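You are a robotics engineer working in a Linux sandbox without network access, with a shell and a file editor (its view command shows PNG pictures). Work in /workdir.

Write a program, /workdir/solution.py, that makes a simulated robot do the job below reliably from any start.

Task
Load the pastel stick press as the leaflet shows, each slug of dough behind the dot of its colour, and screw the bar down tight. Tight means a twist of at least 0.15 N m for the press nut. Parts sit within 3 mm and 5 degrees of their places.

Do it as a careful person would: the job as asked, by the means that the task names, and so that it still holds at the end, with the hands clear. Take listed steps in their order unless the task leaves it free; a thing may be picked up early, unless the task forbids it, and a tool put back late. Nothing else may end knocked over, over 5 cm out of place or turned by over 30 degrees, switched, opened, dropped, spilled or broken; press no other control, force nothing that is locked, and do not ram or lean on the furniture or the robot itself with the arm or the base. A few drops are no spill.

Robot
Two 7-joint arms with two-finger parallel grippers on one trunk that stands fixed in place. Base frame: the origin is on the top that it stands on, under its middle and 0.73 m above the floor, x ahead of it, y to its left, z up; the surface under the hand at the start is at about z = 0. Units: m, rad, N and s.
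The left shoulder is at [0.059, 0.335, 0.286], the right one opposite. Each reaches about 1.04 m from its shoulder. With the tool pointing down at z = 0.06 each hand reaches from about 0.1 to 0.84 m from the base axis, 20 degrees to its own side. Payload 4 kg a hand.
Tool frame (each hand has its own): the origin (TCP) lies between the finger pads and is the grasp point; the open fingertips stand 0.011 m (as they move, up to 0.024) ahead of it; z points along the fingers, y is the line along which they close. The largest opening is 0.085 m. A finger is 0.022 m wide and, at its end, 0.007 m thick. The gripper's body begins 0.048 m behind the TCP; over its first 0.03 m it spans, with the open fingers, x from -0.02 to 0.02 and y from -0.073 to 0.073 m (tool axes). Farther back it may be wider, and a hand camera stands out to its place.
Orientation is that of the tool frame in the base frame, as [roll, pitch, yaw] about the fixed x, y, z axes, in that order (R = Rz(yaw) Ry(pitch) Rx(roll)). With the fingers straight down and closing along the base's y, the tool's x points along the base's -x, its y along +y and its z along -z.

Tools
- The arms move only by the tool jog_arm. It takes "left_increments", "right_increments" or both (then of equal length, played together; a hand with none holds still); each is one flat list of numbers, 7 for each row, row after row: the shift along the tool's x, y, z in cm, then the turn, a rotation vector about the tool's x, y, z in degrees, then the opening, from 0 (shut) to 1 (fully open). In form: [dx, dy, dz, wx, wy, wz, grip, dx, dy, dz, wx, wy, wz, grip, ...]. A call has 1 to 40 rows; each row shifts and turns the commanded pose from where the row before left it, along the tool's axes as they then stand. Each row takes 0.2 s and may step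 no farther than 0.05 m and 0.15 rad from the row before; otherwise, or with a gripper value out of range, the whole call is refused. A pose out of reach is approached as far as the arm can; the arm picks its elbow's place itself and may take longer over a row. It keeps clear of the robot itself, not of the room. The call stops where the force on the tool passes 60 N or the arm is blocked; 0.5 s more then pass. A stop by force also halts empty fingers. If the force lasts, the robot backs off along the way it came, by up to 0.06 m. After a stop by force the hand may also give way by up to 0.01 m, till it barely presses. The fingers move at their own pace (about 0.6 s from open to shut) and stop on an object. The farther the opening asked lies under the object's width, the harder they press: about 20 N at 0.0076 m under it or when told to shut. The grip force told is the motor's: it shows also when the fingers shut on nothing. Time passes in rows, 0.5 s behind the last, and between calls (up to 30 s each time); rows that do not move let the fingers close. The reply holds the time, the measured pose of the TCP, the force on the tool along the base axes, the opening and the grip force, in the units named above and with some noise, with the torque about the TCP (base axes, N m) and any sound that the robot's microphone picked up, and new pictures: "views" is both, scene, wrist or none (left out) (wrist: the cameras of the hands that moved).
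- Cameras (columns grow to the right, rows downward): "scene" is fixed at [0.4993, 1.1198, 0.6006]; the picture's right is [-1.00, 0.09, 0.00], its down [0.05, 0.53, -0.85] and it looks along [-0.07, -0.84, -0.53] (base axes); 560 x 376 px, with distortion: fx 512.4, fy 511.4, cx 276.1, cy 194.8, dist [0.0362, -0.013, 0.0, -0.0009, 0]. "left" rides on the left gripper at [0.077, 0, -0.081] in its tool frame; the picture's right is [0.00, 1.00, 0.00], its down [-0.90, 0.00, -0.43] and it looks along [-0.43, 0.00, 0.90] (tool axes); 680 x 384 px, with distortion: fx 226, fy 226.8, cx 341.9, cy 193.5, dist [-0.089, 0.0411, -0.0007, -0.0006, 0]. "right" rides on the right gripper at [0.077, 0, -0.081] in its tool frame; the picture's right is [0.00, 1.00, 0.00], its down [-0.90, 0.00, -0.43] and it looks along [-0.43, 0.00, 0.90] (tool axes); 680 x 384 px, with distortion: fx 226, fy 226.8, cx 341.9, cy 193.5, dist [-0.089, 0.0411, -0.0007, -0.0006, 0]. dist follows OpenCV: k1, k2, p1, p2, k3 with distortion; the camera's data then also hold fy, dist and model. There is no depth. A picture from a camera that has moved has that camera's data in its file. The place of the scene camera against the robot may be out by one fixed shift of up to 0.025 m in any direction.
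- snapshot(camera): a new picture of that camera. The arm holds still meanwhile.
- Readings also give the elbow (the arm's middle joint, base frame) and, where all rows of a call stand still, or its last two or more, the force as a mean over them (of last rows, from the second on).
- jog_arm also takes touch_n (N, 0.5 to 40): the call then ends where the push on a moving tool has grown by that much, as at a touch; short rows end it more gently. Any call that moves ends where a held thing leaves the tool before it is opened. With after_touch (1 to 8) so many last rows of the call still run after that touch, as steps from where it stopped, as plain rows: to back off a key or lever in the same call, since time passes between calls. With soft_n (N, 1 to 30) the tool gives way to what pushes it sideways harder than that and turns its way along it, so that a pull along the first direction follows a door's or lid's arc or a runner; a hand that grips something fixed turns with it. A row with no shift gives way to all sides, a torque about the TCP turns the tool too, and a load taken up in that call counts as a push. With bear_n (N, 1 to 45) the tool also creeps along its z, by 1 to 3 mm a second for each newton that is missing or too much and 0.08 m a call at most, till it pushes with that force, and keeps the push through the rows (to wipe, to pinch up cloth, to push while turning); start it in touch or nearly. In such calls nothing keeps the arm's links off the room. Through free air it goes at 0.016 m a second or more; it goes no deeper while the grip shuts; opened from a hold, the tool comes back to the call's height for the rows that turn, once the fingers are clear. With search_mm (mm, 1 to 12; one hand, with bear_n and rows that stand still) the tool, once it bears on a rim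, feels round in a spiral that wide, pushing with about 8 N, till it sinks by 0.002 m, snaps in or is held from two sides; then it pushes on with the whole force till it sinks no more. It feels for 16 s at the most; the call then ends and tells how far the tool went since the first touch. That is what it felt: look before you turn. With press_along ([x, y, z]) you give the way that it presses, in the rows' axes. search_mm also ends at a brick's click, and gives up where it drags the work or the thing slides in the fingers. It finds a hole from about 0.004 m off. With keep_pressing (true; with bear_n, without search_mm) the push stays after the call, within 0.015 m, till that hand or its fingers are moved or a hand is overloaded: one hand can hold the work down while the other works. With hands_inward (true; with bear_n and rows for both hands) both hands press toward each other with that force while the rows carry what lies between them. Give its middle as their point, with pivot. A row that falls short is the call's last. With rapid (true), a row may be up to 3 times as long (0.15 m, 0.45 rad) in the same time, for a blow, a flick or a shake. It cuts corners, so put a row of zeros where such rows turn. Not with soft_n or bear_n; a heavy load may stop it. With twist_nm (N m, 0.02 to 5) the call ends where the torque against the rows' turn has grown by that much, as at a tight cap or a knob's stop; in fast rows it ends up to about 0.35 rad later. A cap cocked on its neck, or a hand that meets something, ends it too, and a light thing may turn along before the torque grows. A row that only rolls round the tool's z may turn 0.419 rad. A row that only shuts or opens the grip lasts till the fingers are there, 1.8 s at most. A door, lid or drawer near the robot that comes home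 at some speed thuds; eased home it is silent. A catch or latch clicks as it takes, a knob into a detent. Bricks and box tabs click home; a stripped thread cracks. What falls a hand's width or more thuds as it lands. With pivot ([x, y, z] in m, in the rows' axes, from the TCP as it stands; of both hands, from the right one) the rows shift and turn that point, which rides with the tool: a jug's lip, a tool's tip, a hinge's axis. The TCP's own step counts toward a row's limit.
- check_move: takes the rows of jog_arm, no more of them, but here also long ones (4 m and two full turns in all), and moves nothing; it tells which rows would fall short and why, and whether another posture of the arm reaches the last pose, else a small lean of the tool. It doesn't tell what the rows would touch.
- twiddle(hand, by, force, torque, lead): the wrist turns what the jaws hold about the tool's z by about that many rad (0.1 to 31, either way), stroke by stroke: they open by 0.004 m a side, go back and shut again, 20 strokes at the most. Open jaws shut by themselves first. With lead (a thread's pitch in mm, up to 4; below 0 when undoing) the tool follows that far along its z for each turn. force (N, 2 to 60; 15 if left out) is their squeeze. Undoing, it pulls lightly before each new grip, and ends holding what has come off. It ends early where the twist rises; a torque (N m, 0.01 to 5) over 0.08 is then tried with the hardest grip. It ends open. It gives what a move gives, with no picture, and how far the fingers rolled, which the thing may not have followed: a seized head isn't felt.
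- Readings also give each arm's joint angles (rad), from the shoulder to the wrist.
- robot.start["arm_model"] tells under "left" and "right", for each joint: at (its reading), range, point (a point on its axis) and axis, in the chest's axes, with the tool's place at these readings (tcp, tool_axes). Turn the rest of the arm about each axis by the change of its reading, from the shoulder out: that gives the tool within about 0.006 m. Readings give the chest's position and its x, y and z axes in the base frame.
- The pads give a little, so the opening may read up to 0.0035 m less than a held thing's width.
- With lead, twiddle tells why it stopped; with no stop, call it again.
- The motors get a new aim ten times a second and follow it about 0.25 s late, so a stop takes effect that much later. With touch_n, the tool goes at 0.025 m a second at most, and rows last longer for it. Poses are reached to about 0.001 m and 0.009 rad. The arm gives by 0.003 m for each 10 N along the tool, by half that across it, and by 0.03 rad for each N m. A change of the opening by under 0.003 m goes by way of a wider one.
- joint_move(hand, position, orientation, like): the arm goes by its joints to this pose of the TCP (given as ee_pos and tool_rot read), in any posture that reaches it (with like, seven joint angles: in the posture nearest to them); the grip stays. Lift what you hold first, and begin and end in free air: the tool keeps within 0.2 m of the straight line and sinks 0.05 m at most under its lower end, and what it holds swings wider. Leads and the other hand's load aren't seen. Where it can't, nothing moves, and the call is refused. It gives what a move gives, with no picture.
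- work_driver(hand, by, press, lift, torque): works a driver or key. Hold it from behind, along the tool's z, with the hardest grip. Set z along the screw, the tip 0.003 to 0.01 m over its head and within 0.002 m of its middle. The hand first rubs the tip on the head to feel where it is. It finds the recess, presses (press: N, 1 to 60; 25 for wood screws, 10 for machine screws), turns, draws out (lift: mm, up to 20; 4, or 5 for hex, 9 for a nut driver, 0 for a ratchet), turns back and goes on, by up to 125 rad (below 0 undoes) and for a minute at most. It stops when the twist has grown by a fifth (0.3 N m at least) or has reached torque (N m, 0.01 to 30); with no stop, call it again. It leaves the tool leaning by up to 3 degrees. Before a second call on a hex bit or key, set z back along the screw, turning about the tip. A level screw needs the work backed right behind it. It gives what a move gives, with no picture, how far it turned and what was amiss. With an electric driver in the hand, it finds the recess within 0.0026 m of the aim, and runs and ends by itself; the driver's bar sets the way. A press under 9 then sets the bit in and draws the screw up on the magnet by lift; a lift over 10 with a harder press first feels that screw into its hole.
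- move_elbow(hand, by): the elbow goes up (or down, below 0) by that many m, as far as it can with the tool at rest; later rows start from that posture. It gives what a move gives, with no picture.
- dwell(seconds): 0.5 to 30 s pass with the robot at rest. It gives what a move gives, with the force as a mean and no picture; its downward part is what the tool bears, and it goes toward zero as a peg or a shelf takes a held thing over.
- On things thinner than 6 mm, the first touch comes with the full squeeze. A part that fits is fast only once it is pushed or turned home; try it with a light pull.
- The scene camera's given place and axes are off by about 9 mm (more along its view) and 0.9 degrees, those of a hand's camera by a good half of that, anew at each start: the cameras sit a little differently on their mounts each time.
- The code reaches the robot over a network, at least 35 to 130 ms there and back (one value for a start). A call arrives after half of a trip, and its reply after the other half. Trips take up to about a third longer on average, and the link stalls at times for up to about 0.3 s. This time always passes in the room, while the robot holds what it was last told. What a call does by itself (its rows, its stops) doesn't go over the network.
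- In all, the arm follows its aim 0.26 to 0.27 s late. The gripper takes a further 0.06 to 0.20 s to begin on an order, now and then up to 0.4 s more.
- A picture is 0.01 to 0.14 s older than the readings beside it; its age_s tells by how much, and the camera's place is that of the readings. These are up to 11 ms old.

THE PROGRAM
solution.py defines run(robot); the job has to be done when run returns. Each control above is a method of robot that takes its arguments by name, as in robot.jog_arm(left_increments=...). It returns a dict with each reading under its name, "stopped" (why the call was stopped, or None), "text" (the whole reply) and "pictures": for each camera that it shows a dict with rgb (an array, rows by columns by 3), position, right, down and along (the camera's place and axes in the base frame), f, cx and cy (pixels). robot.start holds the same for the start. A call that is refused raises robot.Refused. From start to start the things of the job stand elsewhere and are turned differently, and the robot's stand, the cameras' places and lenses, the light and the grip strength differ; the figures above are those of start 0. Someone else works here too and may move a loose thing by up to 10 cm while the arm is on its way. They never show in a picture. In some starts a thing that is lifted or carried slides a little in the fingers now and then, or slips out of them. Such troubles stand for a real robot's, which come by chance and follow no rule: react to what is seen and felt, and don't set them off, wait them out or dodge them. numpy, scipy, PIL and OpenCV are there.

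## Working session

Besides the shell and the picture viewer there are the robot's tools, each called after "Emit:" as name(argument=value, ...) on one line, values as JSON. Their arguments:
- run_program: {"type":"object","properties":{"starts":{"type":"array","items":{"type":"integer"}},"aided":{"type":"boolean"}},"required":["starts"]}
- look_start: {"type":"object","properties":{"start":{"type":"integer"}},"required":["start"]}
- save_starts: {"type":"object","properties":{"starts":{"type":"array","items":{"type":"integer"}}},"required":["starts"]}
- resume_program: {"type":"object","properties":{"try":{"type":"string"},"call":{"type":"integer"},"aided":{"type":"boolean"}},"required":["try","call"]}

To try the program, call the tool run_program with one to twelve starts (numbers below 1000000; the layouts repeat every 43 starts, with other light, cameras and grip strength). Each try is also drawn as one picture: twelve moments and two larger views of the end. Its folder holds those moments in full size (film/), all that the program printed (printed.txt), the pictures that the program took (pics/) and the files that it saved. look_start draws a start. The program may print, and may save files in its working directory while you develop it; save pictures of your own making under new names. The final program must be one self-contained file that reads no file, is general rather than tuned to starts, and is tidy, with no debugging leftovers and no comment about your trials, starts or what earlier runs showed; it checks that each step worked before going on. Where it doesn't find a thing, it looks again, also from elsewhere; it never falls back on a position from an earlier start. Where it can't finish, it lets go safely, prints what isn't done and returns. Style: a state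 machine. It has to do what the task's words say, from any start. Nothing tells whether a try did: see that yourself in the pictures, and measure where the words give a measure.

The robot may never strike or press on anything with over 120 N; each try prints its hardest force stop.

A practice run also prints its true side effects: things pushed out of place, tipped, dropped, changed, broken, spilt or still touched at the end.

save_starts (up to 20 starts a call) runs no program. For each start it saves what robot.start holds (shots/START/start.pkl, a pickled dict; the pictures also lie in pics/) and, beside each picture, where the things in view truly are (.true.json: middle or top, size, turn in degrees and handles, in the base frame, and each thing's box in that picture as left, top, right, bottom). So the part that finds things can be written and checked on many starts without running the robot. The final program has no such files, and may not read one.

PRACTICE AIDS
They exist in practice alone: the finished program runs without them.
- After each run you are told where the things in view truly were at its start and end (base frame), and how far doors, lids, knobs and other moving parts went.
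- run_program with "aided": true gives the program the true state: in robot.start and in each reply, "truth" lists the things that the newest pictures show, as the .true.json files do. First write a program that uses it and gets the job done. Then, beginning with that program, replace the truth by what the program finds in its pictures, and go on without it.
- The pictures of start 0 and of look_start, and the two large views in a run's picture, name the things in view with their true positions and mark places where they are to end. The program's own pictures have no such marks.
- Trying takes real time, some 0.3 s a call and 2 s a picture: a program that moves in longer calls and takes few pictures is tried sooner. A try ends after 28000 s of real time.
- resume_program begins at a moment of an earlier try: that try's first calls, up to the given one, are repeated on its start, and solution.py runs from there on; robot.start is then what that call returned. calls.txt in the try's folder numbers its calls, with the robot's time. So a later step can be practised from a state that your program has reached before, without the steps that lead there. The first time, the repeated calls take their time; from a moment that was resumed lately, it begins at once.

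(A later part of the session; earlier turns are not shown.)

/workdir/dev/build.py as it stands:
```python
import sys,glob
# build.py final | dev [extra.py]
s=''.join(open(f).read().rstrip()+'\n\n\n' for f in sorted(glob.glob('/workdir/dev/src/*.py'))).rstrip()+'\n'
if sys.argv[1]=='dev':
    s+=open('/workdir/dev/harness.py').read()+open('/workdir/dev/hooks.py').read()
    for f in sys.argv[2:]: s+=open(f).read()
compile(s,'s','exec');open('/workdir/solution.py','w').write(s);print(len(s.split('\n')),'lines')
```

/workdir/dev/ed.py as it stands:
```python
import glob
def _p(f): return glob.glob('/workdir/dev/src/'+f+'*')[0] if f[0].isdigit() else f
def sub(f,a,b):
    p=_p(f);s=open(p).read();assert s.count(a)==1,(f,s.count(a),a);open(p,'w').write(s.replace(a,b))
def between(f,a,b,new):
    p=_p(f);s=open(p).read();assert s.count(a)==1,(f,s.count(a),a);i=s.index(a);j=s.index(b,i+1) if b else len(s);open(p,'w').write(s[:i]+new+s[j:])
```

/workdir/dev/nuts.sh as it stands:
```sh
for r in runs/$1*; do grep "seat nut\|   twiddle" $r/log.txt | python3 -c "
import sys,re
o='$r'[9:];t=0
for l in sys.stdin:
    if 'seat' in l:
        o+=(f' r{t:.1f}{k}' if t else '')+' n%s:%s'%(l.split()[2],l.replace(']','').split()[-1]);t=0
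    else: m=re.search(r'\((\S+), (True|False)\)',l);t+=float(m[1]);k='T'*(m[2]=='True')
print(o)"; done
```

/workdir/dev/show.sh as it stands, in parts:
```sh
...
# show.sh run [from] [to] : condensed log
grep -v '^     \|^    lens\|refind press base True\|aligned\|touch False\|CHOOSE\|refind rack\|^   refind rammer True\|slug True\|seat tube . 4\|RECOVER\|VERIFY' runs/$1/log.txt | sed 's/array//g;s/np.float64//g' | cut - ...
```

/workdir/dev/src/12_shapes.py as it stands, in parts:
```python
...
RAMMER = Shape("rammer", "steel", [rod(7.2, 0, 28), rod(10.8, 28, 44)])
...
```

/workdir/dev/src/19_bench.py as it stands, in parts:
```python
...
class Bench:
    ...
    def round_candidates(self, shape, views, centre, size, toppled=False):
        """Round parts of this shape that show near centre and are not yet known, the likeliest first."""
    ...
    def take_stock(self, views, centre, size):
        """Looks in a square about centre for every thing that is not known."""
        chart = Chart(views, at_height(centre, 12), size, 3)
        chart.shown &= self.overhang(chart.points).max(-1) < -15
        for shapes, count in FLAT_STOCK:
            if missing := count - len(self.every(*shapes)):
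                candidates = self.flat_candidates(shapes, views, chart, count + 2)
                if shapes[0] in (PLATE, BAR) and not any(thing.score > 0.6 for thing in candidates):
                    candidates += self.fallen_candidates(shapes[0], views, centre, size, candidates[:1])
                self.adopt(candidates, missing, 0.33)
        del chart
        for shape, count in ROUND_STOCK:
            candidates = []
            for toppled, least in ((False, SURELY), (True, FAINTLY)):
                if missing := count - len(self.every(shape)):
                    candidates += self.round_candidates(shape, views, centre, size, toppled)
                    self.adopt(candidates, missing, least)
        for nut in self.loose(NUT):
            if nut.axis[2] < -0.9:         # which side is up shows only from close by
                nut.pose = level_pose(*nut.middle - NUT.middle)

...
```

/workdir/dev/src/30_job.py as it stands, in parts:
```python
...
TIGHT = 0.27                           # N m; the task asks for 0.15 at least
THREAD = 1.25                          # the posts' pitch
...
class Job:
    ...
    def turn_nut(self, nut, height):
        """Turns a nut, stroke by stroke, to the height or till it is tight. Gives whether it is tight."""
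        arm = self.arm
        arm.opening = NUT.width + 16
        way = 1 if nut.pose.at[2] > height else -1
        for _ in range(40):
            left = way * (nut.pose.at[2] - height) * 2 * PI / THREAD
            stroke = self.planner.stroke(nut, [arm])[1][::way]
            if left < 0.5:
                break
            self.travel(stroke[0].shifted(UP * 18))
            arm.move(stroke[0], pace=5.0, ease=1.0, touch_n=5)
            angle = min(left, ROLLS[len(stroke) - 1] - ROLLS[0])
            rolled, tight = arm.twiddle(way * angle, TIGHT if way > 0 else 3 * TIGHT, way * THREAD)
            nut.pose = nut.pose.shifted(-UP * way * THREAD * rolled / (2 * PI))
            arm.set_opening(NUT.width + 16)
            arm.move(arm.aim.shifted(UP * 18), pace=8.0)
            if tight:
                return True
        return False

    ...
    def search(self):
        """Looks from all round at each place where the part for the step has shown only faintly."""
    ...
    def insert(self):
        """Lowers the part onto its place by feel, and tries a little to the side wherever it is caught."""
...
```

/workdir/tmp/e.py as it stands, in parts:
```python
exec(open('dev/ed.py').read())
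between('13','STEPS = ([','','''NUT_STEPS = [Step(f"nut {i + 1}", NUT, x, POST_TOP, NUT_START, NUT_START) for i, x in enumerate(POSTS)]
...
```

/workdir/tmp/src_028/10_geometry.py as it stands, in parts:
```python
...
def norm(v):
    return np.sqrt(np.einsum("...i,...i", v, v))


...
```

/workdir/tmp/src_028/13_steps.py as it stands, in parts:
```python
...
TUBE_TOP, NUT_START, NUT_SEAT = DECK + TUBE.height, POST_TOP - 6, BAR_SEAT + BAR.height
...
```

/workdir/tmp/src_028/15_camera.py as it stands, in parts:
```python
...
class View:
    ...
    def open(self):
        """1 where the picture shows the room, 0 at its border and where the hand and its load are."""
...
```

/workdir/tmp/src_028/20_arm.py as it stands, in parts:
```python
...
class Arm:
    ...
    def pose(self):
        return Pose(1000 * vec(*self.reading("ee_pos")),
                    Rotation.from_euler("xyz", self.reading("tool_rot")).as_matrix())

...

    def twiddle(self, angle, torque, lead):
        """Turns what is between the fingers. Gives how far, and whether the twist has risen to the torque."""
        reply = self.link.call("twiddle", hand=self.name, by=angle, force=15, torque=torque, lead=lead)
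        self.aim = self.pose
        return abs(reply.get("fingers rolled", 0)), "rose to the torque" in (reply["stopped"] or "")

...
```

View /workdir/tmp/a.png

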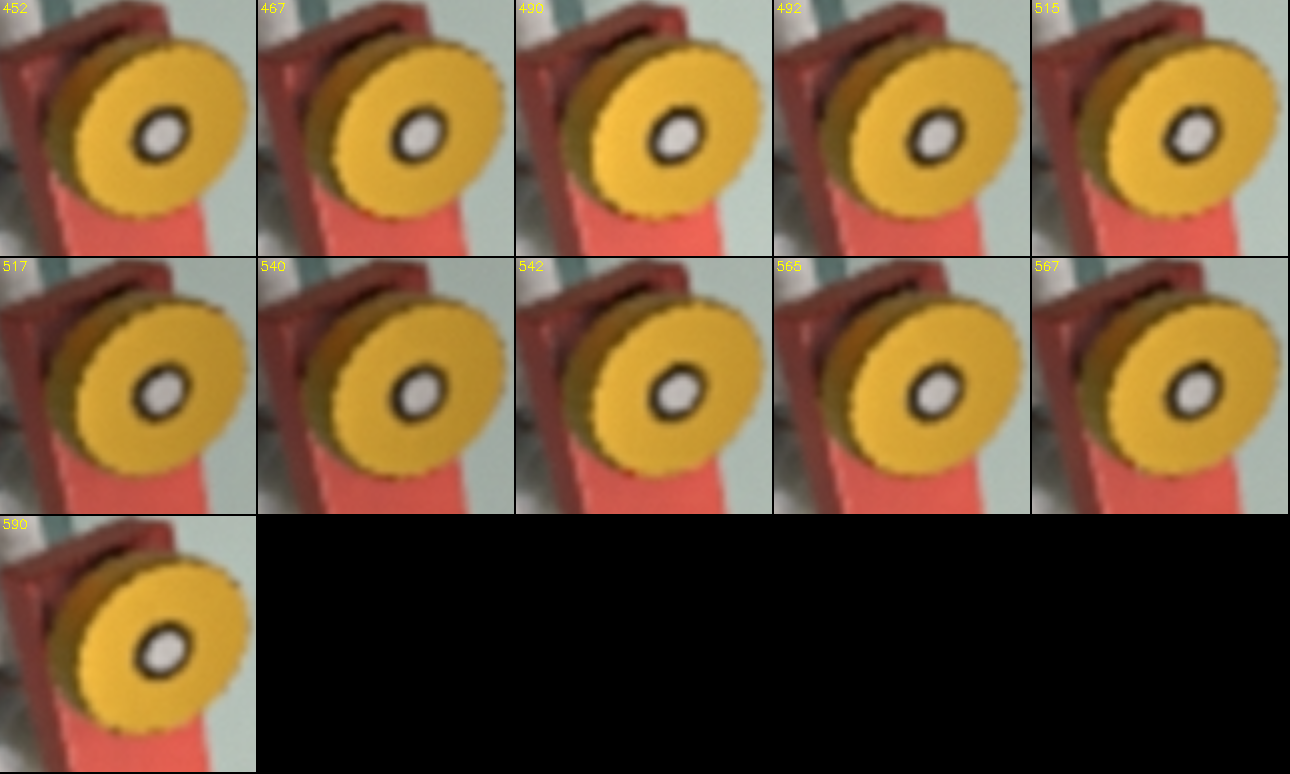

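```bash
cd /workdir; python3 - <<'E'
exec(open('dev/ed.py').read())
sub('20','def twiddle(self, angle, torque, lead):','def twiddle(self, angle, squeeze, torque, lead):')
sub('20','force=15, torque','force=squeeze, torque')
sub('30','''            rolled, tight = arm.twiddle(way * angle, TIGHT if way > 0 else 3 * TIGHT, way * THREAD)
''','''            squeeze = np.interp(NUT_SEAT - nut.pose.at[2], [0.5, 2.5], [15, 40])   # past the seat the fingers are slipping
            rolled, tight = arm.twiddle(way * angle, squeeze, TIGHT if way > 0 else 3 * TIGHT, way * THREAD)
''')
E
grep -n "SURVEY\|   rammer\|!!!\|SEARCH\|refind rammer" runs/029_start90/log.txt | sed 's/array//g;s/np.float64//g' | cut -c1-150 | head -44
```

```text
2:[1 2s r2] SURVEY 
17:     rammer [259.6 476.8  22. ] 0.57  err[ 0.6 -0.2 -0. ]
18:     rammer [162.4 137.1  22. ] 0.56  err[-0.6  0.1 -0. ]
19:     rammer [321.4  99.2  22.9] 0.51  err[0.4 0.2 0.9]
20:     rammer [798.4 487.8  16.2] 0.37 [-0.8  0.6 -0. ] err[414.4 303.8  -5.8]
21:     rammer [879.4 451.5  28.3] 0.34 [-0. -0. -1.] err[495.4 267.5   6.3]
30:[18 96s r180] SURVEY 
44:     rammer [259.6 476.8  22. ] 0.57  err[ 0.6 -0.2 -0. ]
45:     rammer [162.4 137.1  22. ] 0.56  err[-0.6  0.1 -0. ]
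53:     rammer [384.1 183.7  21.4] 0.53  err[ 0.1 -0.3 -0.6]
54:     rammer [330.8 185.9  22. ] 0.49  err[ 0.8 -0.1 -0. ]
55:     rammer [799.6 480.7  12.2] 0.46 [-1.   0.   0.2] err[415.6 296.7  -9.8]
124:   refind rammer True [818.2 454.1  15.3] 0.46 err[434.2 270.1  -6.7]
246:   refind rammer True [330.1 186.3  22. ] 0.59 err[ 0.1  0.3 -0. ]
248:   refind rammer True [383.9 184.2  22. ] 0.55 err[-0.1  0.2 -0. ]
263:   refind rammer True [383.6 183.8  22. ] 0.63 err[-0.4 -0.2 -0. ]
279:   refind rammer True [258.9 476.4  22. ] 0.65 err[-0.1 -0.6 -0. ]
294:   refind rammer True [162.2 137.2  22. ] 0.59 err[-0.8  0.2 -0. ]
308:[308 790s r647] SEARCH rammer 5
309:   refind rammer False [818.2 454.1  15.3] 0.0 err[371.2 -67.9 -68.7]
310:!!! [312] search rammer 5: no rammer is in view and in reach
319:[320 836s r674] SURVEY rammer 5
329:     rammer [321.5  98.6  20.8] 0.47  err[ 0.5 -0.4 -1.2]
333:   refind rammer True [321.1  98.8  22. ] 0.58 err[ 0.1 -0.2 -0. ]
355:!!! [364] insert bar: the bar has left the fingers
360:[371 1011s r800] SURVEY bar
409:!!! [431] locate nut 2: the nut is not where it was seen
415:[439 1215s r936] SURVEY nut 2
425:[452 1264s r978] SEARCH nut 2
427:!!! [456] search nut 2: no nut is in view and in reach
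433:[463 1326s r1009] SURVEY nut 2
443:[480 1382s r1059] SEARCH nut 2
445:!!! [485] search nut 2: no nut is in view and in reach
451:[489 1445s r1091] SURVEY nut 2
461:[504 1498s r1137] SEARCH nut 2
463:!!! [508] search nut 2: no nut is in view and in reach
469:[515 1560s r1170] SURVEY nut 2
479:[531 1618s r1217] SEARCH nut 2
481:!!! [535] search nut 2: no nut is in view and in reach
487:[542 1681s r1253] SURVEY nut 2
497:[557 1735s r1300] SEARCH nut 2
499:!!! [562] search nut 2: no nut is in view and in reach
505:[569 1803s r1335] SURVEY nut 2
515:[584 1856s r1383] SEARCH nut 2
```

```bash
cd /workdir; cat > tmp/q.py <<'E'
import re,glob,numpy as np,collections
D=collections.defaultdict(list)
for f in sorted(glob.glob('runs/02[3-9]*/log.txt')):
    for l in open(f):
        m=re.match(r'     (?:\w+ )?(rammer|tube|slug) \[(.*?)\] (\S+) (\[.*?\])? ?err\[(.*?)\]',l)
        if m:
            e=np.linalg.norm(np.array(m[5].split(),float));az=float(m[4][1:-1].split()[2]) if m[4] else 1
            D[m[1],'up' if az>.95 else 'inv' if az<-.9 else 'lie',bool(e<8)].append(float(m[3]))
for k in sorted(D): print(k,len(D[k]),np.percentile(D[k],[0,5,25,50,75,95,100]).round(2))
E
python3 tmp/q.py
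```

```text
('rammer', 'inv', False) 2 [0.34 0.35 0.4  0.45 0.5  0.55 0.56]
('rammer', 'inv', True) 1 [0.58 0.58 0.58 0.58 0.58 0.58 0.58]
('rammer', 'lie', False) 7 [0.37 0.39 0.44 0.44 0.48 0.53 0.54]
('rammer', 'lie', True) 25 [0.58 0.61 0.7  0.77 0.81 0.86 0.88]
('rammer', 'up', True) 366 [0.47 0.54 0.6  0.63 0.65 0.68 0.7 ]
('slug', 'lie', False) 1 [0.33 0.33 0.33 0.33 0.33 0.33 0.33]
('slug', 'lie', True) 10 [0.69 0.7  0.73 0.74 0.77 0.82 0.85]
('slug', 'up', True) 356 [0.56 0.59 0.62 0.66 0.69 0.73 0.8 ]
('tube', 'lie', False) 25 [0.24 0.25 0.29 0.32 0.34 0.36 0.36]
('tube', 'lie', True) 15 [0.24 0.26 0.4  0.45 0.56 0.69 0.77]
('tube', 'up', False) 11 [0.27 0.27 0.29 0.29 0.3  0.32 0.32]
('tube', 'up', True) 254 [0.29 0.43 0.62 0.71 0.77 0.83 0.85]
```

```bash
cd /workdir; python3 - <<'E'
exec(open('dev/ed.py').read())
sub('19','''                    candidates += self.round_candidates(shape, views, centre, size, toppled)
''','''                    doubt = 0.82 if toppled and shape is RAMMER else 1     # glare and print often look like one
                    candidates += [replace(thing, score=doubt * thing.score)
                                   for thing in self.round_candidates(shape, views, centre, size, toppled)]
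''')
E
python3 dev/build.py dev
```

```text
2195 lines
```

Emit:
run_program(starts=[113,114,118,121,125,127,128,99], aided=true)

```text
start 113: the program ran to its end; ended at 1462 s after 498 calls; force stops 0; side effects: none; picture: runs/030_start113/film.png
truly, at the start (base frame, m): press base middle [0.499, 0.442, 0.067], turned -135.0 degrees; mould tube middle [0.6, 0.668, 0.03], turned 16.0 degrees; pastel dough slug middle [0.698, 0.611, 0.024], turned -134.0 degrees; rammer middle [0.439, 0.142, 0.022], turned -109.0 degrees; mould tube middle [0.836, 0.478, 0.03], turned -140.0 degrees; pastel dough slug middle [0.61, 0.587, 0.024], turned -134.0 degrees; rammer middle [0.313, 0.121, 0.022], turned -78.0 degrees; mould tube middle [0.727, 0.433, 0.03], turned 104.0 degrees; pastel dough slug middle [0.647, 0.624, 0.024], turned -134.0 degrees; rammer middle [0.289, 0.427, 0.022], turned 95.0 degrees; mould tube middle [0.454, 0.594, 0.03], turned 42.0 degrees; pastel dough slug middle [0.683, 0.661, 0.024], turned -134.0 degrees; rammer middle [0.231, 0.255, 0.022], turned 24.0 degrees; mould tube middle [0.45, 0.523, 0.03], turned -87.0 degrees; pastel dough slug middle [0.662, 0.573, 0.024], turned -134.0 degrees; rammer middle [0.286, 0.213, 0.022], turned -167.0 degrees
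truly, at the end (base frame, m): press base middle [0.499, 0.442, 0.067], turned -135.0 degrees; pastel dough slug middle [0.553, 0.495, 0.042], turned -129.0 degrees; rammer middle [0.553, 0.495, 0.084], turned -110.0 degrees; pastel dough slug middle [0.526, 0.468, 0.042], turned -117.0 degrees; rammer middle [0.525, 0.469, 0.084], turned -78.0 degrees; mould tube middle [0.553, 0.496, 0.046], turned -93.0 degrees; pastel dough slug middle [0.499, 0.441, 0.042], turned -133.0 degrees; rammer middle [0.499, 0.442, 0.084], turned 110.0 degrees; pastel dough slug middle [0.471, 0.416, 0.042], turned -119.0 degrees; rammer middle [0.445, 0.388, 0.084], turned 84.0 degrees; mould tube middle [0.526, 0.469, 0.046], turned -85.0 degrees; rammer middle [0.472, 0.415, 0.084], turned -151.0 degrees; yoke plate middle [0.499, 0.442, 0.051], turned -135.0 degrees; pressure bar middle [0.499, 0.442, 0.113], turned -135.0 degrees; press nut middle [0.578, 0.521, 0.127], turned -156.0 degrees; press nut middle [0.419, 0.363, 0.127], turned 99.0 degrees
The press is loaded and both nuts are tight.

start 114: the program ran to its end; ended at 1385 s after 468 calls; force stops 0; side effects: none; picture: runs/030_start114/film.png
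truly, at the start (base frame, m): press base middle [0.428, 0.513, 0.067], turned -135.0 degrees; mould tube middle [0.746, 0.475, 0.03], turned 23.0 degrees; pastel dough slug middle [0.619, 0.669, 0.024], turned -135.0 degrees; rammer middle [0.352, 0.565, 0.022], turned 19.0 degrees; mould tube middle [0.392, 0.594, 0.03], turned -68.0 degrees; pastel dough slug middle [0.532, 0.647, 0.024], turned -135.0 degrees; rammer middle [0.254, 0.473, 0.022], turned -21.0 degrees; mould tube middle [0.747, 0.544, 0.03], turned -180.0 degrees; pastel dough slug middle [0.569, 0.683, 0.024], turned -135.0 degrees; rammer middle [0.179, 0.378, 0.022], turned 177.0 degrees; mould tube middle [0.453, 0.745, 0.03], turned 160.0 degrees; pastel dough slug middle [0.606, 0.72, 0.024], turned -135.0 degrees; rammer middle [0.43, 0.254, 0.022], turned -48.0 degrees; mould tube middle [0.495, 0.712, 0.03], turned 0.0 degrees; pastel dough slug middle [0.583, 0.632, 0.024], turned -135.0 degrees; rammer middle [0.178, 0.471, 0.022], turned 65.0 degrees
truly, at the end (base frame, m): press base middle [0.428, 0.512, 0.067], turned -135.0 degrees; mould tube middle [0.401, 0.486, 0.046], turned -51.0 degrees; pastel dough slug middle [0.481, 0.567, 0.042], turned -136.0 degrees; rammer middle [0.482, 0.566, 0.084], turned 19.0 degrees; mould tube middle [0.455, 0.539, 0.046], turned -67.0 degrees; pastel dough slug middle [0.455, 0.539, 0.042], turned -106.0 degrees; rammer middle [0.428, 0.512, 0.084], turned -21.0 degrees; mould tube middle [0.374, 0.459, 0.046], turned 74.0 degrees; pastel dough slug middle [0.428, 0.513, 0.042], turned -136.0 degrees; rammer middle [0.374, 0.459, 0.084], turned 177.0 degrees; mould tube middle [0.428, 0.512, 0.046], turned 158.0 degrees; pastel dough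 slug middle [0.401, 0.487, 0.042], turned -133.0 degrees; rammer middle [0.455, 0.539, 0.084], turned -48.0 degrees; mould tube middle [0.482, 0.566, 0.046], turned 134.0 degrees; pastel dough slug middle [0.375, 0.459, 0.042], turned -140.0 degrees; rammer middle [0.402, 0.485, 0.084], turned 64.0 degrees
The press is loaded and both nuts are tight.

start 118: the program ran to its end; ended at 1376 s after 473 calls; force stops 0; side effects: none; picture: runs/030_start118/film.png
truly, at the start (base frame, m): press base middle [0.495, 0.434, 0.067], turned -134.0 degrees; mould tube middle [0.733, 0.394, 0.03], turned 125.0 degrees; pastel dough slug middle [0.703, 0.619, 0.024], turned -133.0 degrees; rammer middle [0.204, 0.161, 0.022], turned 82.0 degrees; mould tube middle [0.818, 0.489, 0.03], turned 62.0 degrees; pastel dough slug middle [0.616, 0.594, 0.024], turned -133.0 degrees; rammer middle [0.264, 0.213, 0.022], turned -37.0 degrees; mould tube middle [0.489, 0.57, 0.03], turned 50.0 degrees; pastel dough slug middle [0.652, 0.632, 0.024], turned -133.0 degrees; rammer middle [0.421, 0.049, 0.022], turned 47.0 degrees; mould tube middle [0.623, 0.746, 0.03], turned -141.0 degrees; pastel dough slug middle [0.687, 0.67, 0.024], turned -133.0 degrees; rammer middle [0.314, 0.307, 0.022], turned -1.0 degrees; mould tube middle [0.521, 0.666, 0.03], turned -153.0 degrees; pastel dough slug middle [0.667, 0.582, 0.024], turned -133.0 degrees; rammer middle [0.335, 0.481, 0.022], turned 95.0 degrees
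truly, at the end (base frame, m): press base middle [0.495, 0.434, 0.067], turned -134.0 degrees; pastel dough slug middle [0.549, 0.489, 0.042], turned -123.0 degrees; rammer middle [0.442, 0.38, 0.084], turned 158.0 degrees; mould tube middle [0.443, 0.38, 0.046], turned -59.0 degrees; rammer middle [0.469, 0.407, 0.084], turned -6.0 degrees; rammer middle [0.522, 0.462, 0.084], turned 47.0 degrees; mould tube middle [0.469, 0.407, 0.046], turned -141.0 degrees; pastel dough slug middle [0.469, 0.407, 0.042], turned -123.0 degrees; rammer middle [0.495, 0.434, 0.084], turned 0.0 degrees; mould tube middle [0.549, 0.489, 0.046], turned 105.0 degrees; pastel dough slug middle [0.443, 0.38, 0.042], turned -128.0 degrees; rammer middle [0.549, 0.489, 0.084], turned 95.0 degrees; yoke plate middle [0.496, 0.434, 0.051], turned -134.0 degrees; pressure bar middle [0.496, 0.435, 0.113], turned -134.0 degrees; press nut middle [0.417, 0.354, 0.127], turned 160.0 degrees; press nut middle [0.574, 0.514, 0.127], turned 132.0 degrees
The press is loaded and both nuts are tight.

start 121: the program ran to its end; ended at 1432 s after 481 calls; force stops 0; side effects: none; picture: runs/030_start121/film.png
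truly, at the start (base frame, m): press base middle [0.363, 0.459, 0.067], turned 118.0 degrees; mould tube middle [0.443, 0.619, 0.03], turned 39.0 degrees; pastel dough slug middle [0.648, 0.554, 0.024], turned -136.0 degrees; rammer middle [0.324, 0.329, 0.022], turned -66.0 degrees; mould tube middle [0.747, 0.395, 0.03], turned -171.0 degrees; pastel dough slug middle [0.56, 0.533, 0.024], turned -136.0 degrees; rammer middle [0.189, 0.385, 0.022], turned -48.0 degrees; mould tube middle [0.797, 0.481, 0.03], turned 175.0 degrees; pastel dough slug middle [0.598, 0.569, 0.024], turned -136.0 degrees; rammer middle [0.27, 0.206, 0.022], turned -31.0 degrees; mould tube middle [0.55, 0.643, 0.03], turned 167.0 degrees; pastel dough slug middle [0.635, 0.605, 0.024], turned -136.0 degrees; rammer middle [0.191, 0.186, 0.022], turned 131.0 degrees; mould tube middle [0.499, 0.629, 0.03], turned 47.0 degrees; pastel dough slug middle [0.611, 0.518, 0.024], turned -136.0 degrees; rammer middle [0.232, 0.35, 0.022], turned -78.0 degrees
truly, at the end (base frame, m): press base middle [0.363, 0.459, 0.067], turned 118.0 degrees; mould tube middle [0.399, 0.391, 0.046], turned -8.0 degrees; pastel dough slug middle [0.398, 0.392, 0.042], turned -136.0 degrees; rammer middle [0.399, 0.391, 0.084], turned -69.0 degrees; mould tube middle [0.345, 0.492, 0.046], turned -174.0 degrees; pastel dough slug middle [0.381, 0.425, 0.042], turned -125.0 degrees; rammer middle [0.328, 0.525, 0.084], turned 40.0 degrees; mould tube middle [0.328, 0.526, 0.046], turned -85.0 degrees; pastel dough slug middle [0.364, 0.459, 0.042], turned -137.0 degrees; rammer middle [0.381, 0.425, 0.084], turned -18.0 degrees; mould tube middle [0.364, 0.459, 0.046], turned 165.0 degrees; pastel dough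 slug middle [0.345, 0.492, 0.042], turned -136.0 degrees; rammer middle [0.346, 0.492, 0.084], turned -67.0 degrees; mould tube middle [0.381, 0.425, 0.046], turned 13.0 degrees; pastel dough slug middle [0.328, 0.525, 0.042], turned -137.0 degrees; rammer middle [0.364, 0.459, 0.084], turned -155.0 degrees
The press is loaded and both nuts are tight.

start 125: the program ran to its end; ended at 1427 s after 484 calls; force stops 0; side effects: none; picture: runs/030_start125/film.png
truly, at the start (base frame, m): press base middle [0.477, -0.392, 0.067], turned 135.0 degrees; mould tube middle [0.752, -0.323, 0.03], turned 79.0 degrees; pastel dough slug middle [0.648, -0.596, 0.024], turned 132.0 degrees; rammer middle [0.149, -0.309, 0.022], turned -58.0 degrees; mould tube middle [0.591, -0.358, 0.03], turned 90.0 degrees; pastel dough slug middle [0.629, -0.507, 0.024], turned 132.0 degrees; rammer middle [0.605, -0.294, 0.022], turned 171.0 degrees; mould tube middle [0.674, -0.274, 0.03], turned -58.0 degrees; pastel dough slug middle [0.664, -0.545, 0.024], turned 132.0 degrees; rammer middle [0.264, -0.11, 0.022], turned -129.0 degrees; mould tube middle [0.485, -0.683, 0.03], turned -175.0 degrees; pastel dough slug middle [0.699, -0.584, 0.024], turned 132.0 degrees; rammer middle [0.318, -0.232, 0.022], turned 70.0 degrees; mould tube middle [0.668, -0.419, 0.03], turned 86.0 degrees; pastel dough slug middle [0.613, -0.557, 0.024], turned 132.0 degrees; rammer middle [0.186, -0.354, 0.022], turned -138.0 degrees
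truly, at the end (base frame, m): press base middle [0.477, -0.392, 0.067], turned 135.0 degrees; pastel dough slug middle [0.531, -0.446, 0.042], turned 129.0 degrees; rammer middle [0.423, -0.339, 0.084], turned -118.0 degrees; mould tube middle [0.477, -0.393, 0.046], turned 90.0 degrees; pastel dough slug middle [0.504, -0.42, 0.042], turned 127.0 degrees; rammer middle [0.531, -0.446, 0.084], turned 171.0 degrees; pastel dough slug middle [0.477, -0.393, 0.042], turned 128.0 degrees; rammer middle [0.504, -0.419, 0.084], turned -128.0 degrees; mould tube middle [0.531, -0.446, 0.046], turned -69.0 degrees; pastel dough slug middle [0.45, -0.365, 0.042], turned 132.0 degrees; rammer middle [0.477, -0.392, 0.084], turned 55.0 degrees; mould tube middle [0.504, -0.42, 0.046], turned 86.0 degrees; rammer middle [0.45, -0.366, 0.084], turned -168.0 degrees; yoke plate middle [0.477, -0.393, 0.051], turned 135.0 degrees; pressure bar middle [0.476, -0.393, 0.113], turned 135.0 degrees; press nut middle [0.557, -0.471, 0.127], turned -57.0 degrees
The press is loaded and both nuts are tight.

start 127: the program ran to its end; ended at 1703 s after 555 calls; force stops 0; side effects: none; picture: runs/030_start127/film.png
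truly, at the start (base frame, m): press base middle [0.319, 0.425, 0.067], turned -47.0 degrees; mould tube middle [0.429, 0.582, 0.03], turned 122.0 degrees; pastel dough slug middle [0.644, 0.583, 0.024], turned -142.0 degrees; rammer middle [0.387, 0.08, 0.022], turned 69.0 degrees; mould tube middle [0.766, 0.47, 0.03], turned 104.0 degrees; pastel dough slug middle [0.555, 0.571, 0.024], turned -142.0 degrees; rammer middle [0.249, 0.362, 0.022], turned -6.0 degrees; mould tube middle [0.486, 0.559, 0.03], turned -72.0 degrees; pastel dough slug middle [0.596, 0.603, 0.024], turned -142.0 degrees; rammer middle [0.292, 0.291, 0.022], turned 73.0 degrees; mould tube middle [0.714, 0.413, 0.03], turned 30.0 degrees; pastel dough slug middle [0.637, 0.635, 0.024], turned -142.0 degrees; rammer middle [0.485, 0.051, 0.022], turned 42.0 degrees; mould tube middle [0.569, 0.655, 0.03], turned -163.0 degrees; pastel dough slug middle [0.603, 0.551, 0.024], turned -142.0 degrees; rammer middle [0.238, 0.039, 0.022], turned 3.0 degrees
truly, at the end (base frame, m): press base middle [0.319, 0.425, 0.067], turned -47.0 degrees; mould tube middle [0.267, 0.48, 0.046], turned 91.0 degrees; pastel dough slug middle [0.267, 0.48, 0.042], turned -154.0 degrees; rammer middle [0.318, 0.425, 0.084], turned 67.0 degrees; mould tube middle [0.371, 0.369, 0.046], turned 76.0 degrees; pastel dough slug middle [0.293, 0.452, 0.042], turned -146.0 degrees; rammer middle [0.37, 0.369, 0.084], turned -38.0 degrees; mould tube middle [0.293, 0.452, 0.046], turned -73.0 degrees; pastel dough slug middle [0.319, 0.425, 0.042], turned -153.0 degrees; rammer middle [0.345, 0.397, 0.084], turned 57.0 degrees; mould tube middle [0.345, 0.397, 0.046], turned 27.0 degrees; pastel dough slug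 middle [0.345, 0.397, 0.042], turned -153.0 degrees; rammer middle [0.294, 0.452, 0.084], turned 40.0 degrees; mould tube middle [0.319, 0.425, 0.046], turned -163.0 degrees; pastel dough slug middle [0.372, 0.369, 0.042], turned -152.0 degrees; rammer middle [0.267, 0.48, 0.084], turned 151.0 degrees
insert: the tube has left the fingers
insert: the bar has left the fingers
The press is loaded and both nuts are tight.

start 128: the program ran to its end; ended at 1508 s after 512 calls; force stops 0; side effects: none; picture: runs/030_start128/film.png
truly, at the start (base frame, m): press base middle [0.48, -0.395, 0.067], turned 137.0 degrees; mould tube middle [0.682, -0.268, 0.03], turned -6.0 degrees; pastel dough slug middle [0.661, -0.596, 0.024], turned 135.0 degrees; rammer middle [0.22, -0.407, 0.022], turned 47.0 degrees; mould tube middle [0.657, -0.399, 0.03], turned 31.0 degrees; pastel dough slug middle [0.639, -0.508, 0.024], turned 135.0 degrees; rammer middle [0.555, -0.336, 0.022], turned 69.0 degrees; mould tube middle [0.527, -0.757, 0.03], turned -40.0 degrees; pastel dough slug middle [0.675, -0.545, 0.024], turned 135.0 degrees; rammer middle [0.519, -0.287, 0.022], turned 47.0 degrees; mould tube middle [0.709, -0.444, 0.03], turned -52.0 degrees; pastel dough slug middle [0.712, -0.582, 0.024], turned 135.0 degrees; rammer middle [0.59, -0.177, 0.022], turned -83.0 degrees; mould tube middle [0.452, -0.647, 0.03], turned 75.0 degrees; pastel dough slug middle [0.624, -0.559, 0.024], turned 135.0 degrees; rammer middle [0.456, -0.21, 0.022], turned -137.0 degrees
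truly, at the end (base frame, m): press base middle [0.48, -0.396, 0.067], turned 137.0 degrees; mould tube middle [0.453, -0.369, 0.046], turned -5.0 degrees; pastel dough slug middle [0.536, -0.447, 0.042], turned 135.0 degrees; rammer middle [0.425, -0.344, 0.084], turned 34.0 degrees; mould tube middle [0.481, -0.395, 0.046], turned 31.0 degrees; pastel dough slug middle [0.508, -0.421, 0.042], turned 140.0 degrees; rammer middle [0.535, -0.447, 0.084], turned 71.0 degrees; mould tube middle [0.536, -0.447, 0.046], turned 69.0 degrees; pastel dough slug middle [0.481, -0.396, 0.042], turned 135.0 degrees; rammer middle [0.508, -0.421, 0.084], turned 49.0 degrees; mould tube middle [0.508, -0.422, 0.046], turned -50.0 degrees; pastel dough slug middle [0.453, -0.369, 0.042], turned 136.0 degrees; rammer middle [0.481, -0.396, 0.084], turned -82.0 degrees; mould tube middle [0.425, -0.344, 0.046], turned 76.0 degrees; pastel dough slug middle [0.426, -0.344, 0.042], turned 134.0 degrees; rammer middle [0.453, -0.37, 0.084], turned -135.0 degrees
pick: the fingers did not get the bar
The press is loaded and both nuts are tight.

start 99: the program ran to its end; ended at 1476 s after 523 calls; force stops 0; side effects: none; picture: runs/030_start99/film.png
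truly, at the start (base frame, m): press base middle [0.496, 0.426, 0.067], turned -137.0 degrees; mould tube middle [0.519, 0.65, 0.03], turned -20.0 degrees; pastel dough slug middle [0.678, 0.605, 0.024], turned -145.0 degrees; rammer middle [0.274, 0.181, 0.022], turned -178.0 degrees; mould tube middle [0.825, 0.484, 0.03], turned -3.0 degrees; pastel dough slug middle [0.588, 0.597, 0.024], turned -145.0 degrees; rammer middle [0.508, 0.183, 0.022], turned -139.0 degrees; mould tube middle [0.74, 0.407, 0.03], turned 113.0 degrees; pastel dough slug middle [0.631, 0.627, 0.024], turned -145.0 degrees; rammer middle [0.304, 0.306, 0.022], turned -173.0 degrees; mould tube middle [0.458, 0.533, 0.03], turned -56.0 degrees; pastel dough slug middle [0.673, 0.657, 0.024], turned -145.0 degrees; rammer middle [0.461, 0.089, 0.022], turned 166.0 degrees; mould tube middle [0.597, 0.721, 0.03], turned -36.0 degrees; pastel dough slug middle [0.636, 0.575, 0.024], turned -145.0 degrees; rammer middle [0.3, 0.133, 0.022], turned 41.0 degrees
truly, at the end (base frame, m): press base middle [0.496, 0.426, 0.067], turned -137.0 degrees; mould tube middle [0.468, 0.4, 0.046], turned -25.0 degrees; pastel dough slug middle [0.552, 0.479, 0.042], turned -152.0 degrees; rammer middle [0.469, 0.4, 0.084], turned 180.0 degrees; mould tube middle [0.441, 0.374, 0.046], turned -112.0 degrees; pastel dough slug middle [0.524, 0.452, 0.042], turned -164.0 degrees; rammer middle [0.552, 0.479, 0.084], turned -141.0 degrees; mould tube middle [0.523, 0.453, 0.046], turned 112.0 degrees; pastel dough slug middle [0.497, 0.426, 0.042], turned -161.0 degrees; rammer middle [0.441, 0.374, 0.084], turned -129.0 degrees; mould tube middle [0.496, 0.426, 0.046], turned -58.0 degrees; pastel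 dough slug middle [0.468, 0.4, 0.042], turned -165.0 degrees; rammer middle [0.524, 0.453, 0.084], turned 164.0 degrees; mould tube middle [0.551, 0.478, 0.046], turned -143.0 degrees; pastel dough slug middle [0.441, 0.374, 0.042], turned -161.0 degrees; rammer middle [0.495, 0.426, 0.084], turned 24.0 degrees
insert: the tube meets the press too early
The press is loaded and both nuts are tight.
```

```bash
cd /workdir; rm -rf tmp/src_030; cp -r dev/src tmp/src_030; sh dev/nuts.sh 030; grep -B12 -A4 '!!!' runs/030_start128/log.txt | sed 's/array//g;s/np.float64//g' | cut -c1-170; grep -n " bar" runs/030_start128/log.txt | cut -c1-120; grep -B9 -A16 '!!!' runs/030_start99/log.txt | sed 's/array//g;s/np.float64//g' | cut -c1-170; grep -c DOUBT runs/0{29,30}*/log.txt | tr '\n' ' '
```

```text
start113 n1:128.7 n2:127.5 n2:127.5 r33.0 n2:120.9 n1:127.8 r39.6T n1:119.8 n2:120.8 r3.8T n2:119.9 n1:119.7 r0.2T n1:120.
start114 n1:128.4 n2:127.3 n2:127.8 r33.3 n2:121.9 n1:128.7 r39.0T n1:120.1 n2:120.6 r3.5T n2:120.1 n1:120. r0.0T n1:120.3
start118 n1:127.9 n2:127.6 n2:127.5 r33.5 n2:120.3 n1:127.7 r39.9T n1:119.5 n2:120.4 r1.2T n2:120.5 n1:120.2 n1:120.2
start121 n1:128.6 n2:128.5 n2:128.2 r37.3 n2:120.2 n1:128.4 r38.7T n1:121.1 n2:120.9 r0.2T n2:121.7 n1:121.1 r0.3T n1:121.7
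start125 n1:127.9 n2:127.7 n2:127.5 r33.7 n2:121.9 n1:128.5 r39.6T n1:121.8 n2:120.5 r3.7T n2:120. n1:120. r0.2T n1:120.1
start127 n1:127.9 n2:127.6 n2:127.6 r33.6 n2:121.4 n1:128.9 r40.8T n1:120.2 n2:120.8 r0.0T n2:121.9 n1:120.3 r0.0T n1:120.2
start128 n1:128.3 n2:127.6 n2:127.9 r34.5 n2:120.8 n1:128.6 r39.6T n1:119.9 n2:121.2 r3.5T n2:120.2 n1:122.1 r0.0T n1:120.7
start99 n1:128.1 n2:127.5 n2:127.5 r33.3 n2:120.1 n1:127.7 r40.6T n1:119. n2:120.5 r4.2T n2:119.8 n1:121.3 r1.2T n1:120.9
   touch False [-0.7  0.5 -0.8] foot 79.2 F [-0.1, -0.7, 0.0]
   aligned 302 [ 0.1 -0.4  0.2] aim [-0.4 -0.1 -0.6] err[ 0.  -0.6  0.2]
   touch True [ 0.5 -0.   2.7] foot 62.1 F [-0.4, 0.2, 1.5]
[305 723s r606] VERIFY rammer 5
   refind press base True [ 480.3 -395.9   67. ] 0.69 err[ 0.3 -0.9  0. ]
   seat rammer 5 2 0.54 False
[307 729s r610] CHOOSE 
[307 729s r610] LOCATE bar
   refind bar True [ 343.8 -506.1    7. ] 0.69 
   plan right [ 343.8 -506.1   26.6] pitch 0 open 50.0 cost 6 
[312 742s r617] PICK bar
   touch False [ 0.7 -0.9  0.7] foot None F [-0.1, 0.0, -0.3]
!!! [317] pick bar: the fingers did not get the bar
[317 750s r622] RECOVER bar
[319 754s r623] INSPECT bar
   refind press base True [ 480.4 -395.5   67. ] 0.69 err[ 0.4 -0.5  0. ]
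   seat bar 4 False False
8:     bar [ 344.3 -506.8    7. ] 0.69  
114:   refind bar True [ 343.8 -506.3    7. ] 0.69 
297:[307 729s r610] LOCATE bar
298:   refind bar True [ 343.8 -506.1    7. ] 0.69 
300:[312 742s r617] PICK bar
302:!!! [317] pick bar: the fingers did not get the bar
303:[317 750s r622] RECOVER bar
304:[319 754s r623] INSPECT bar
306:   seat bar 4 False False
307:[324 776s r635] SURVEY bar
314:     bar [ 347.4 -582.     7. ] 0.68  
319:[337 820s r672] LOCATE bar
320:   refind bar True [ 346.9 -581.5    7. ] 0.68 
322:[340 845s r684] PICK bar
325:[346 855s r691] INSERT bar
330:[356 876s r707] VERIFY bar
332:   seat bar 2 0.63 False
   touch False [-0.3  0.  -0.2] foot 25.8 F [-0.9, 1.0, 0.2]
   aligned 105 [-0.2  0.2 -0.2] aim [ 0.3 -0.   0.2] err[-0.3 -0.6  5.8]
   touch True [-0.9  0.3  7.2] foot 21.4 F [-1.1, 0.3, 0.6]
   touch False [0.7 0.4 0.7] foot 26.7 F [2.3, 1.1, 1.5]
   aligned 111 [-0.3  0.   1.2] aim [-0.6 -1.  -1.2] err[-0.5  0.   6.2]
   touch True [-0.6  0.2  9.5] foot 22.3 F [1.3, 1.6, 0.0]
   touch False [-0.3 -0.7  1. ] foot 27.0 F [-2.5, -1.4, 2.6]
   aligned 117 [0.9 0.5 1.6] aim [-1.2 -0.4 -1.1] err[-0.1 -0.2  5.6]
   touch True [ 0.9  0.2 14.5] foot 27.4 F [0.5, -1.1, -0.7]
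!!! [118] insert tube 4: the tube meets the press too early
[118 277s r344] RECOVER tube 4
[119 278s r345] SET_DOWN tube 4
   touch True [0.2 0.  7.2] foot 0.2 F [0.0, 0.0, 1.2]
[123 288s r351] CHOOSE 
[123 288s r351] LOCATE tube 4
   refind tube True [470.9 583.2  30. ] 0.77 err[-0.1  0.2 -0. ]
   plan left [470.9 583.2  60.2] pitch 0 open 46.2 cost 6 
[126 297s r357] PICK tube 4
   touch False [ 0.4  0.1 -0.1] foot None F [0.1, -0.1, 0.2]
   held gap 21.2 [-0.1  0.  60.3] err[-0.2  0.  -0.3]
[132 307s r362] INSERT tube 4
   refind press base True [495.5 426.2  67. ] 0.65 err[-0.5  0.2 -0. ]
   touch False [ 0.2 -0.5 -0.1] foot 25.9 F [-0.9, 1.2, 0.4]
   aligned 137 [ 0.9 -0.3  0.1] aim [-0.6  0.7 -0.2] err[-0.2 -0.3  0.1]
   touch True [-0.3 -0.5  1.7] foot 15.6 F [0.8, 0.6, 0.2]
[140 320s r371] VERIFY tube 4
runs/029_start101/log.txt:1 runs/029_start102/log.txt:0 runs/029_start104/log.txt:3 runs/029_start106/log.txt:1 runs/029_start112/log.txt:1 runs/029_start90/log.txt:1 runs/029_start97/log.txt:0 runs/029_start99/log.txt:0 runs/030_start113/log.txt:0 runs/030_start114/log.txt:0 runs/030_start118/log.txt:0 runs/030_start121/log.txt:1 runs/030_start125/log.txt:0 runs/030_start127/log.txt:0 runs/030_start128/log.txt:0 runs/030_start99/log.txt:0 
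```

```bash
cd /workdir; for r in runs/02[24689]* runs/030*; do s=$(grep -h "left the fingers\|left the tool" $r/printed.txt | sed 's/ has left the fingers//;s/insert: the //' | cut -c1-30 | tr '\n' ','); f=$(grep -c FORCED $r/log.txt 2>/dev/null); [ -n "$s" ] && echo "$r forced=$f $s"; done; cat > tmp/q.py <<'E'
import sys;sys.path.insert(0,'dev');from data import *
import re
for n in sorted(os.path.basename(d) for d in glob.glob('runs/02[469]*')+glob.glob('runs/030*')):
    L=[l for l in open(f'runs/{n}/log.txt') if l.startswith('!!!') and 'has left' in l]
    if not L: continue
    R=Run(n).R
    for l in L:
        k=int(re.search(r'\[(\d+)\]',l)[1]);a='left' if 'left_increments' in R[k][1] else 'right'
        print(n,l.strip()[:44],[(len(R[i][1].get(a+'_increments',[]))//7,round(1000*R[i][2][a+'_ee_pos'][2]),round(1000*R[i][2][a+'_finger_gap']),round(R[i][2][a+'_finger_force'])) for i in range(k-3,k+1)],(R[k][2]['stopped'] or '')[:18])
E
python3 tmp/q.py
```

```text
runs/022_start36 forced=0 tube,tube,
runs/022_start5 forced=0 bar,bar,
runs/024_start25 forced=0 rammer,bar,
runs/024_start29 forced=0 locate: the left arm stopped: ,locate: the left arm stopped: ,locate: the left arm stopped: ,
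runs/024_start31 forced=0 bar,
runs/024_start5 forced=0 nut,
runs/026_start24 forced=0 nut,
runs/026_start38 forced=0 tube,tube,
runs/028_start94 forced= guide plate,bar,
runs/029_start90 forced=0 bar,
runs/030_start127 forced=0 tube,bar,
024_start25 !!! [236] insert rammer 2: the rammer has le [(12, 51, 45, 0), (2, 51, 21, 37), (3, 65, 21, 37), (22, 141, 12, 0)] stopped in row 11 
024_start25 !!! [385] insert bar: the bar has left the f [(2, 26, 26, 32), (3, 41, 26, 32), (11, 164, 26, 31), (13, 164, 17, 0)] 
024_start31 !!! [290] insert bar: the bar has left the f [(12, 27, 49, 0), (2, 27, 26, 32), (3, 41, 26, 32), (22, 126, 16, 0)] stopped in row 9 (
024_start5 !!! [353] insert nut 1: the nut has left the [(12, 27, 54, 0), (2, 27, 29, 39), (3, 41, 29, 40), (31, 119, 20, 0)] stopped in row 9 (
026_start24 !!! [362] insert nut 2: the nut has left the [(12, 28, 53, 0), (2, 28, 31, 33), (3, 42, 31, 32), (21, 131, 21, 0)] stopped in row 8 (
026_start38 !!! [33] insert tube 1: the tube has left th [(12, 60, 46, 0), (2, 61, 21, 36), (3, 76, 21, 37), (30, 141, 14, 0)] stopped in row 13 
026_start38 !!! [64] insert tube 1: the tube has left th [(12, 60, 46, 0), (2, 60, 21, 37), (3, 74, 21, 37), (25, 142, 13, 0)] stopped in row 14 
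029_start90 !!! [364] insert bar: the bar has left the f [(12, 27, 50, 0), (2, 27, 26, 35), (3, 41, 26, 34), (11, 158, 18, 0)] stopped in row 8 (
030_start127 !!! [113] insert tube 5: the tube has left t [(12, 60, 46, 0), (2, 60, 22, 38), (3, 74, 22, 38), (19, 114, 13, 0)] stopped in row 16 
030_start127 !!! [361] insert bar: the bar has left the f [(12, 27, 50, 0), (2, 27, 26, 32), (3, 41, 26, 31), (20, 128, 17, 0)] stopped in row 8 (
```

```bash
cd /workdir; for r in runs/023* runs/027* runs/022_start5 runs/024_start{25,31} runs/029_start90 runs/030_start127; do grep -h "^     bar\|^     guide" $r/log.txt | tail -n +3 | grep '\] .* \[\| 0\.[234]' | sed "s/^ */$(basename $r) /" | cut -c1-110 | head -4; done
```

```text
023_start12 guide plate [547.1 338.2   5. ] 0.39  
023_start14 bar [553.8 379.6   7. ] 0.45  
027_start9 guide plate [538.9 284.8   5. ] 0.34  
027_start9 guide plate [538.6 285.1   5. ] 0.37  
027_start9 guide plate [538.2 285.3   5. ] 0.34  
```

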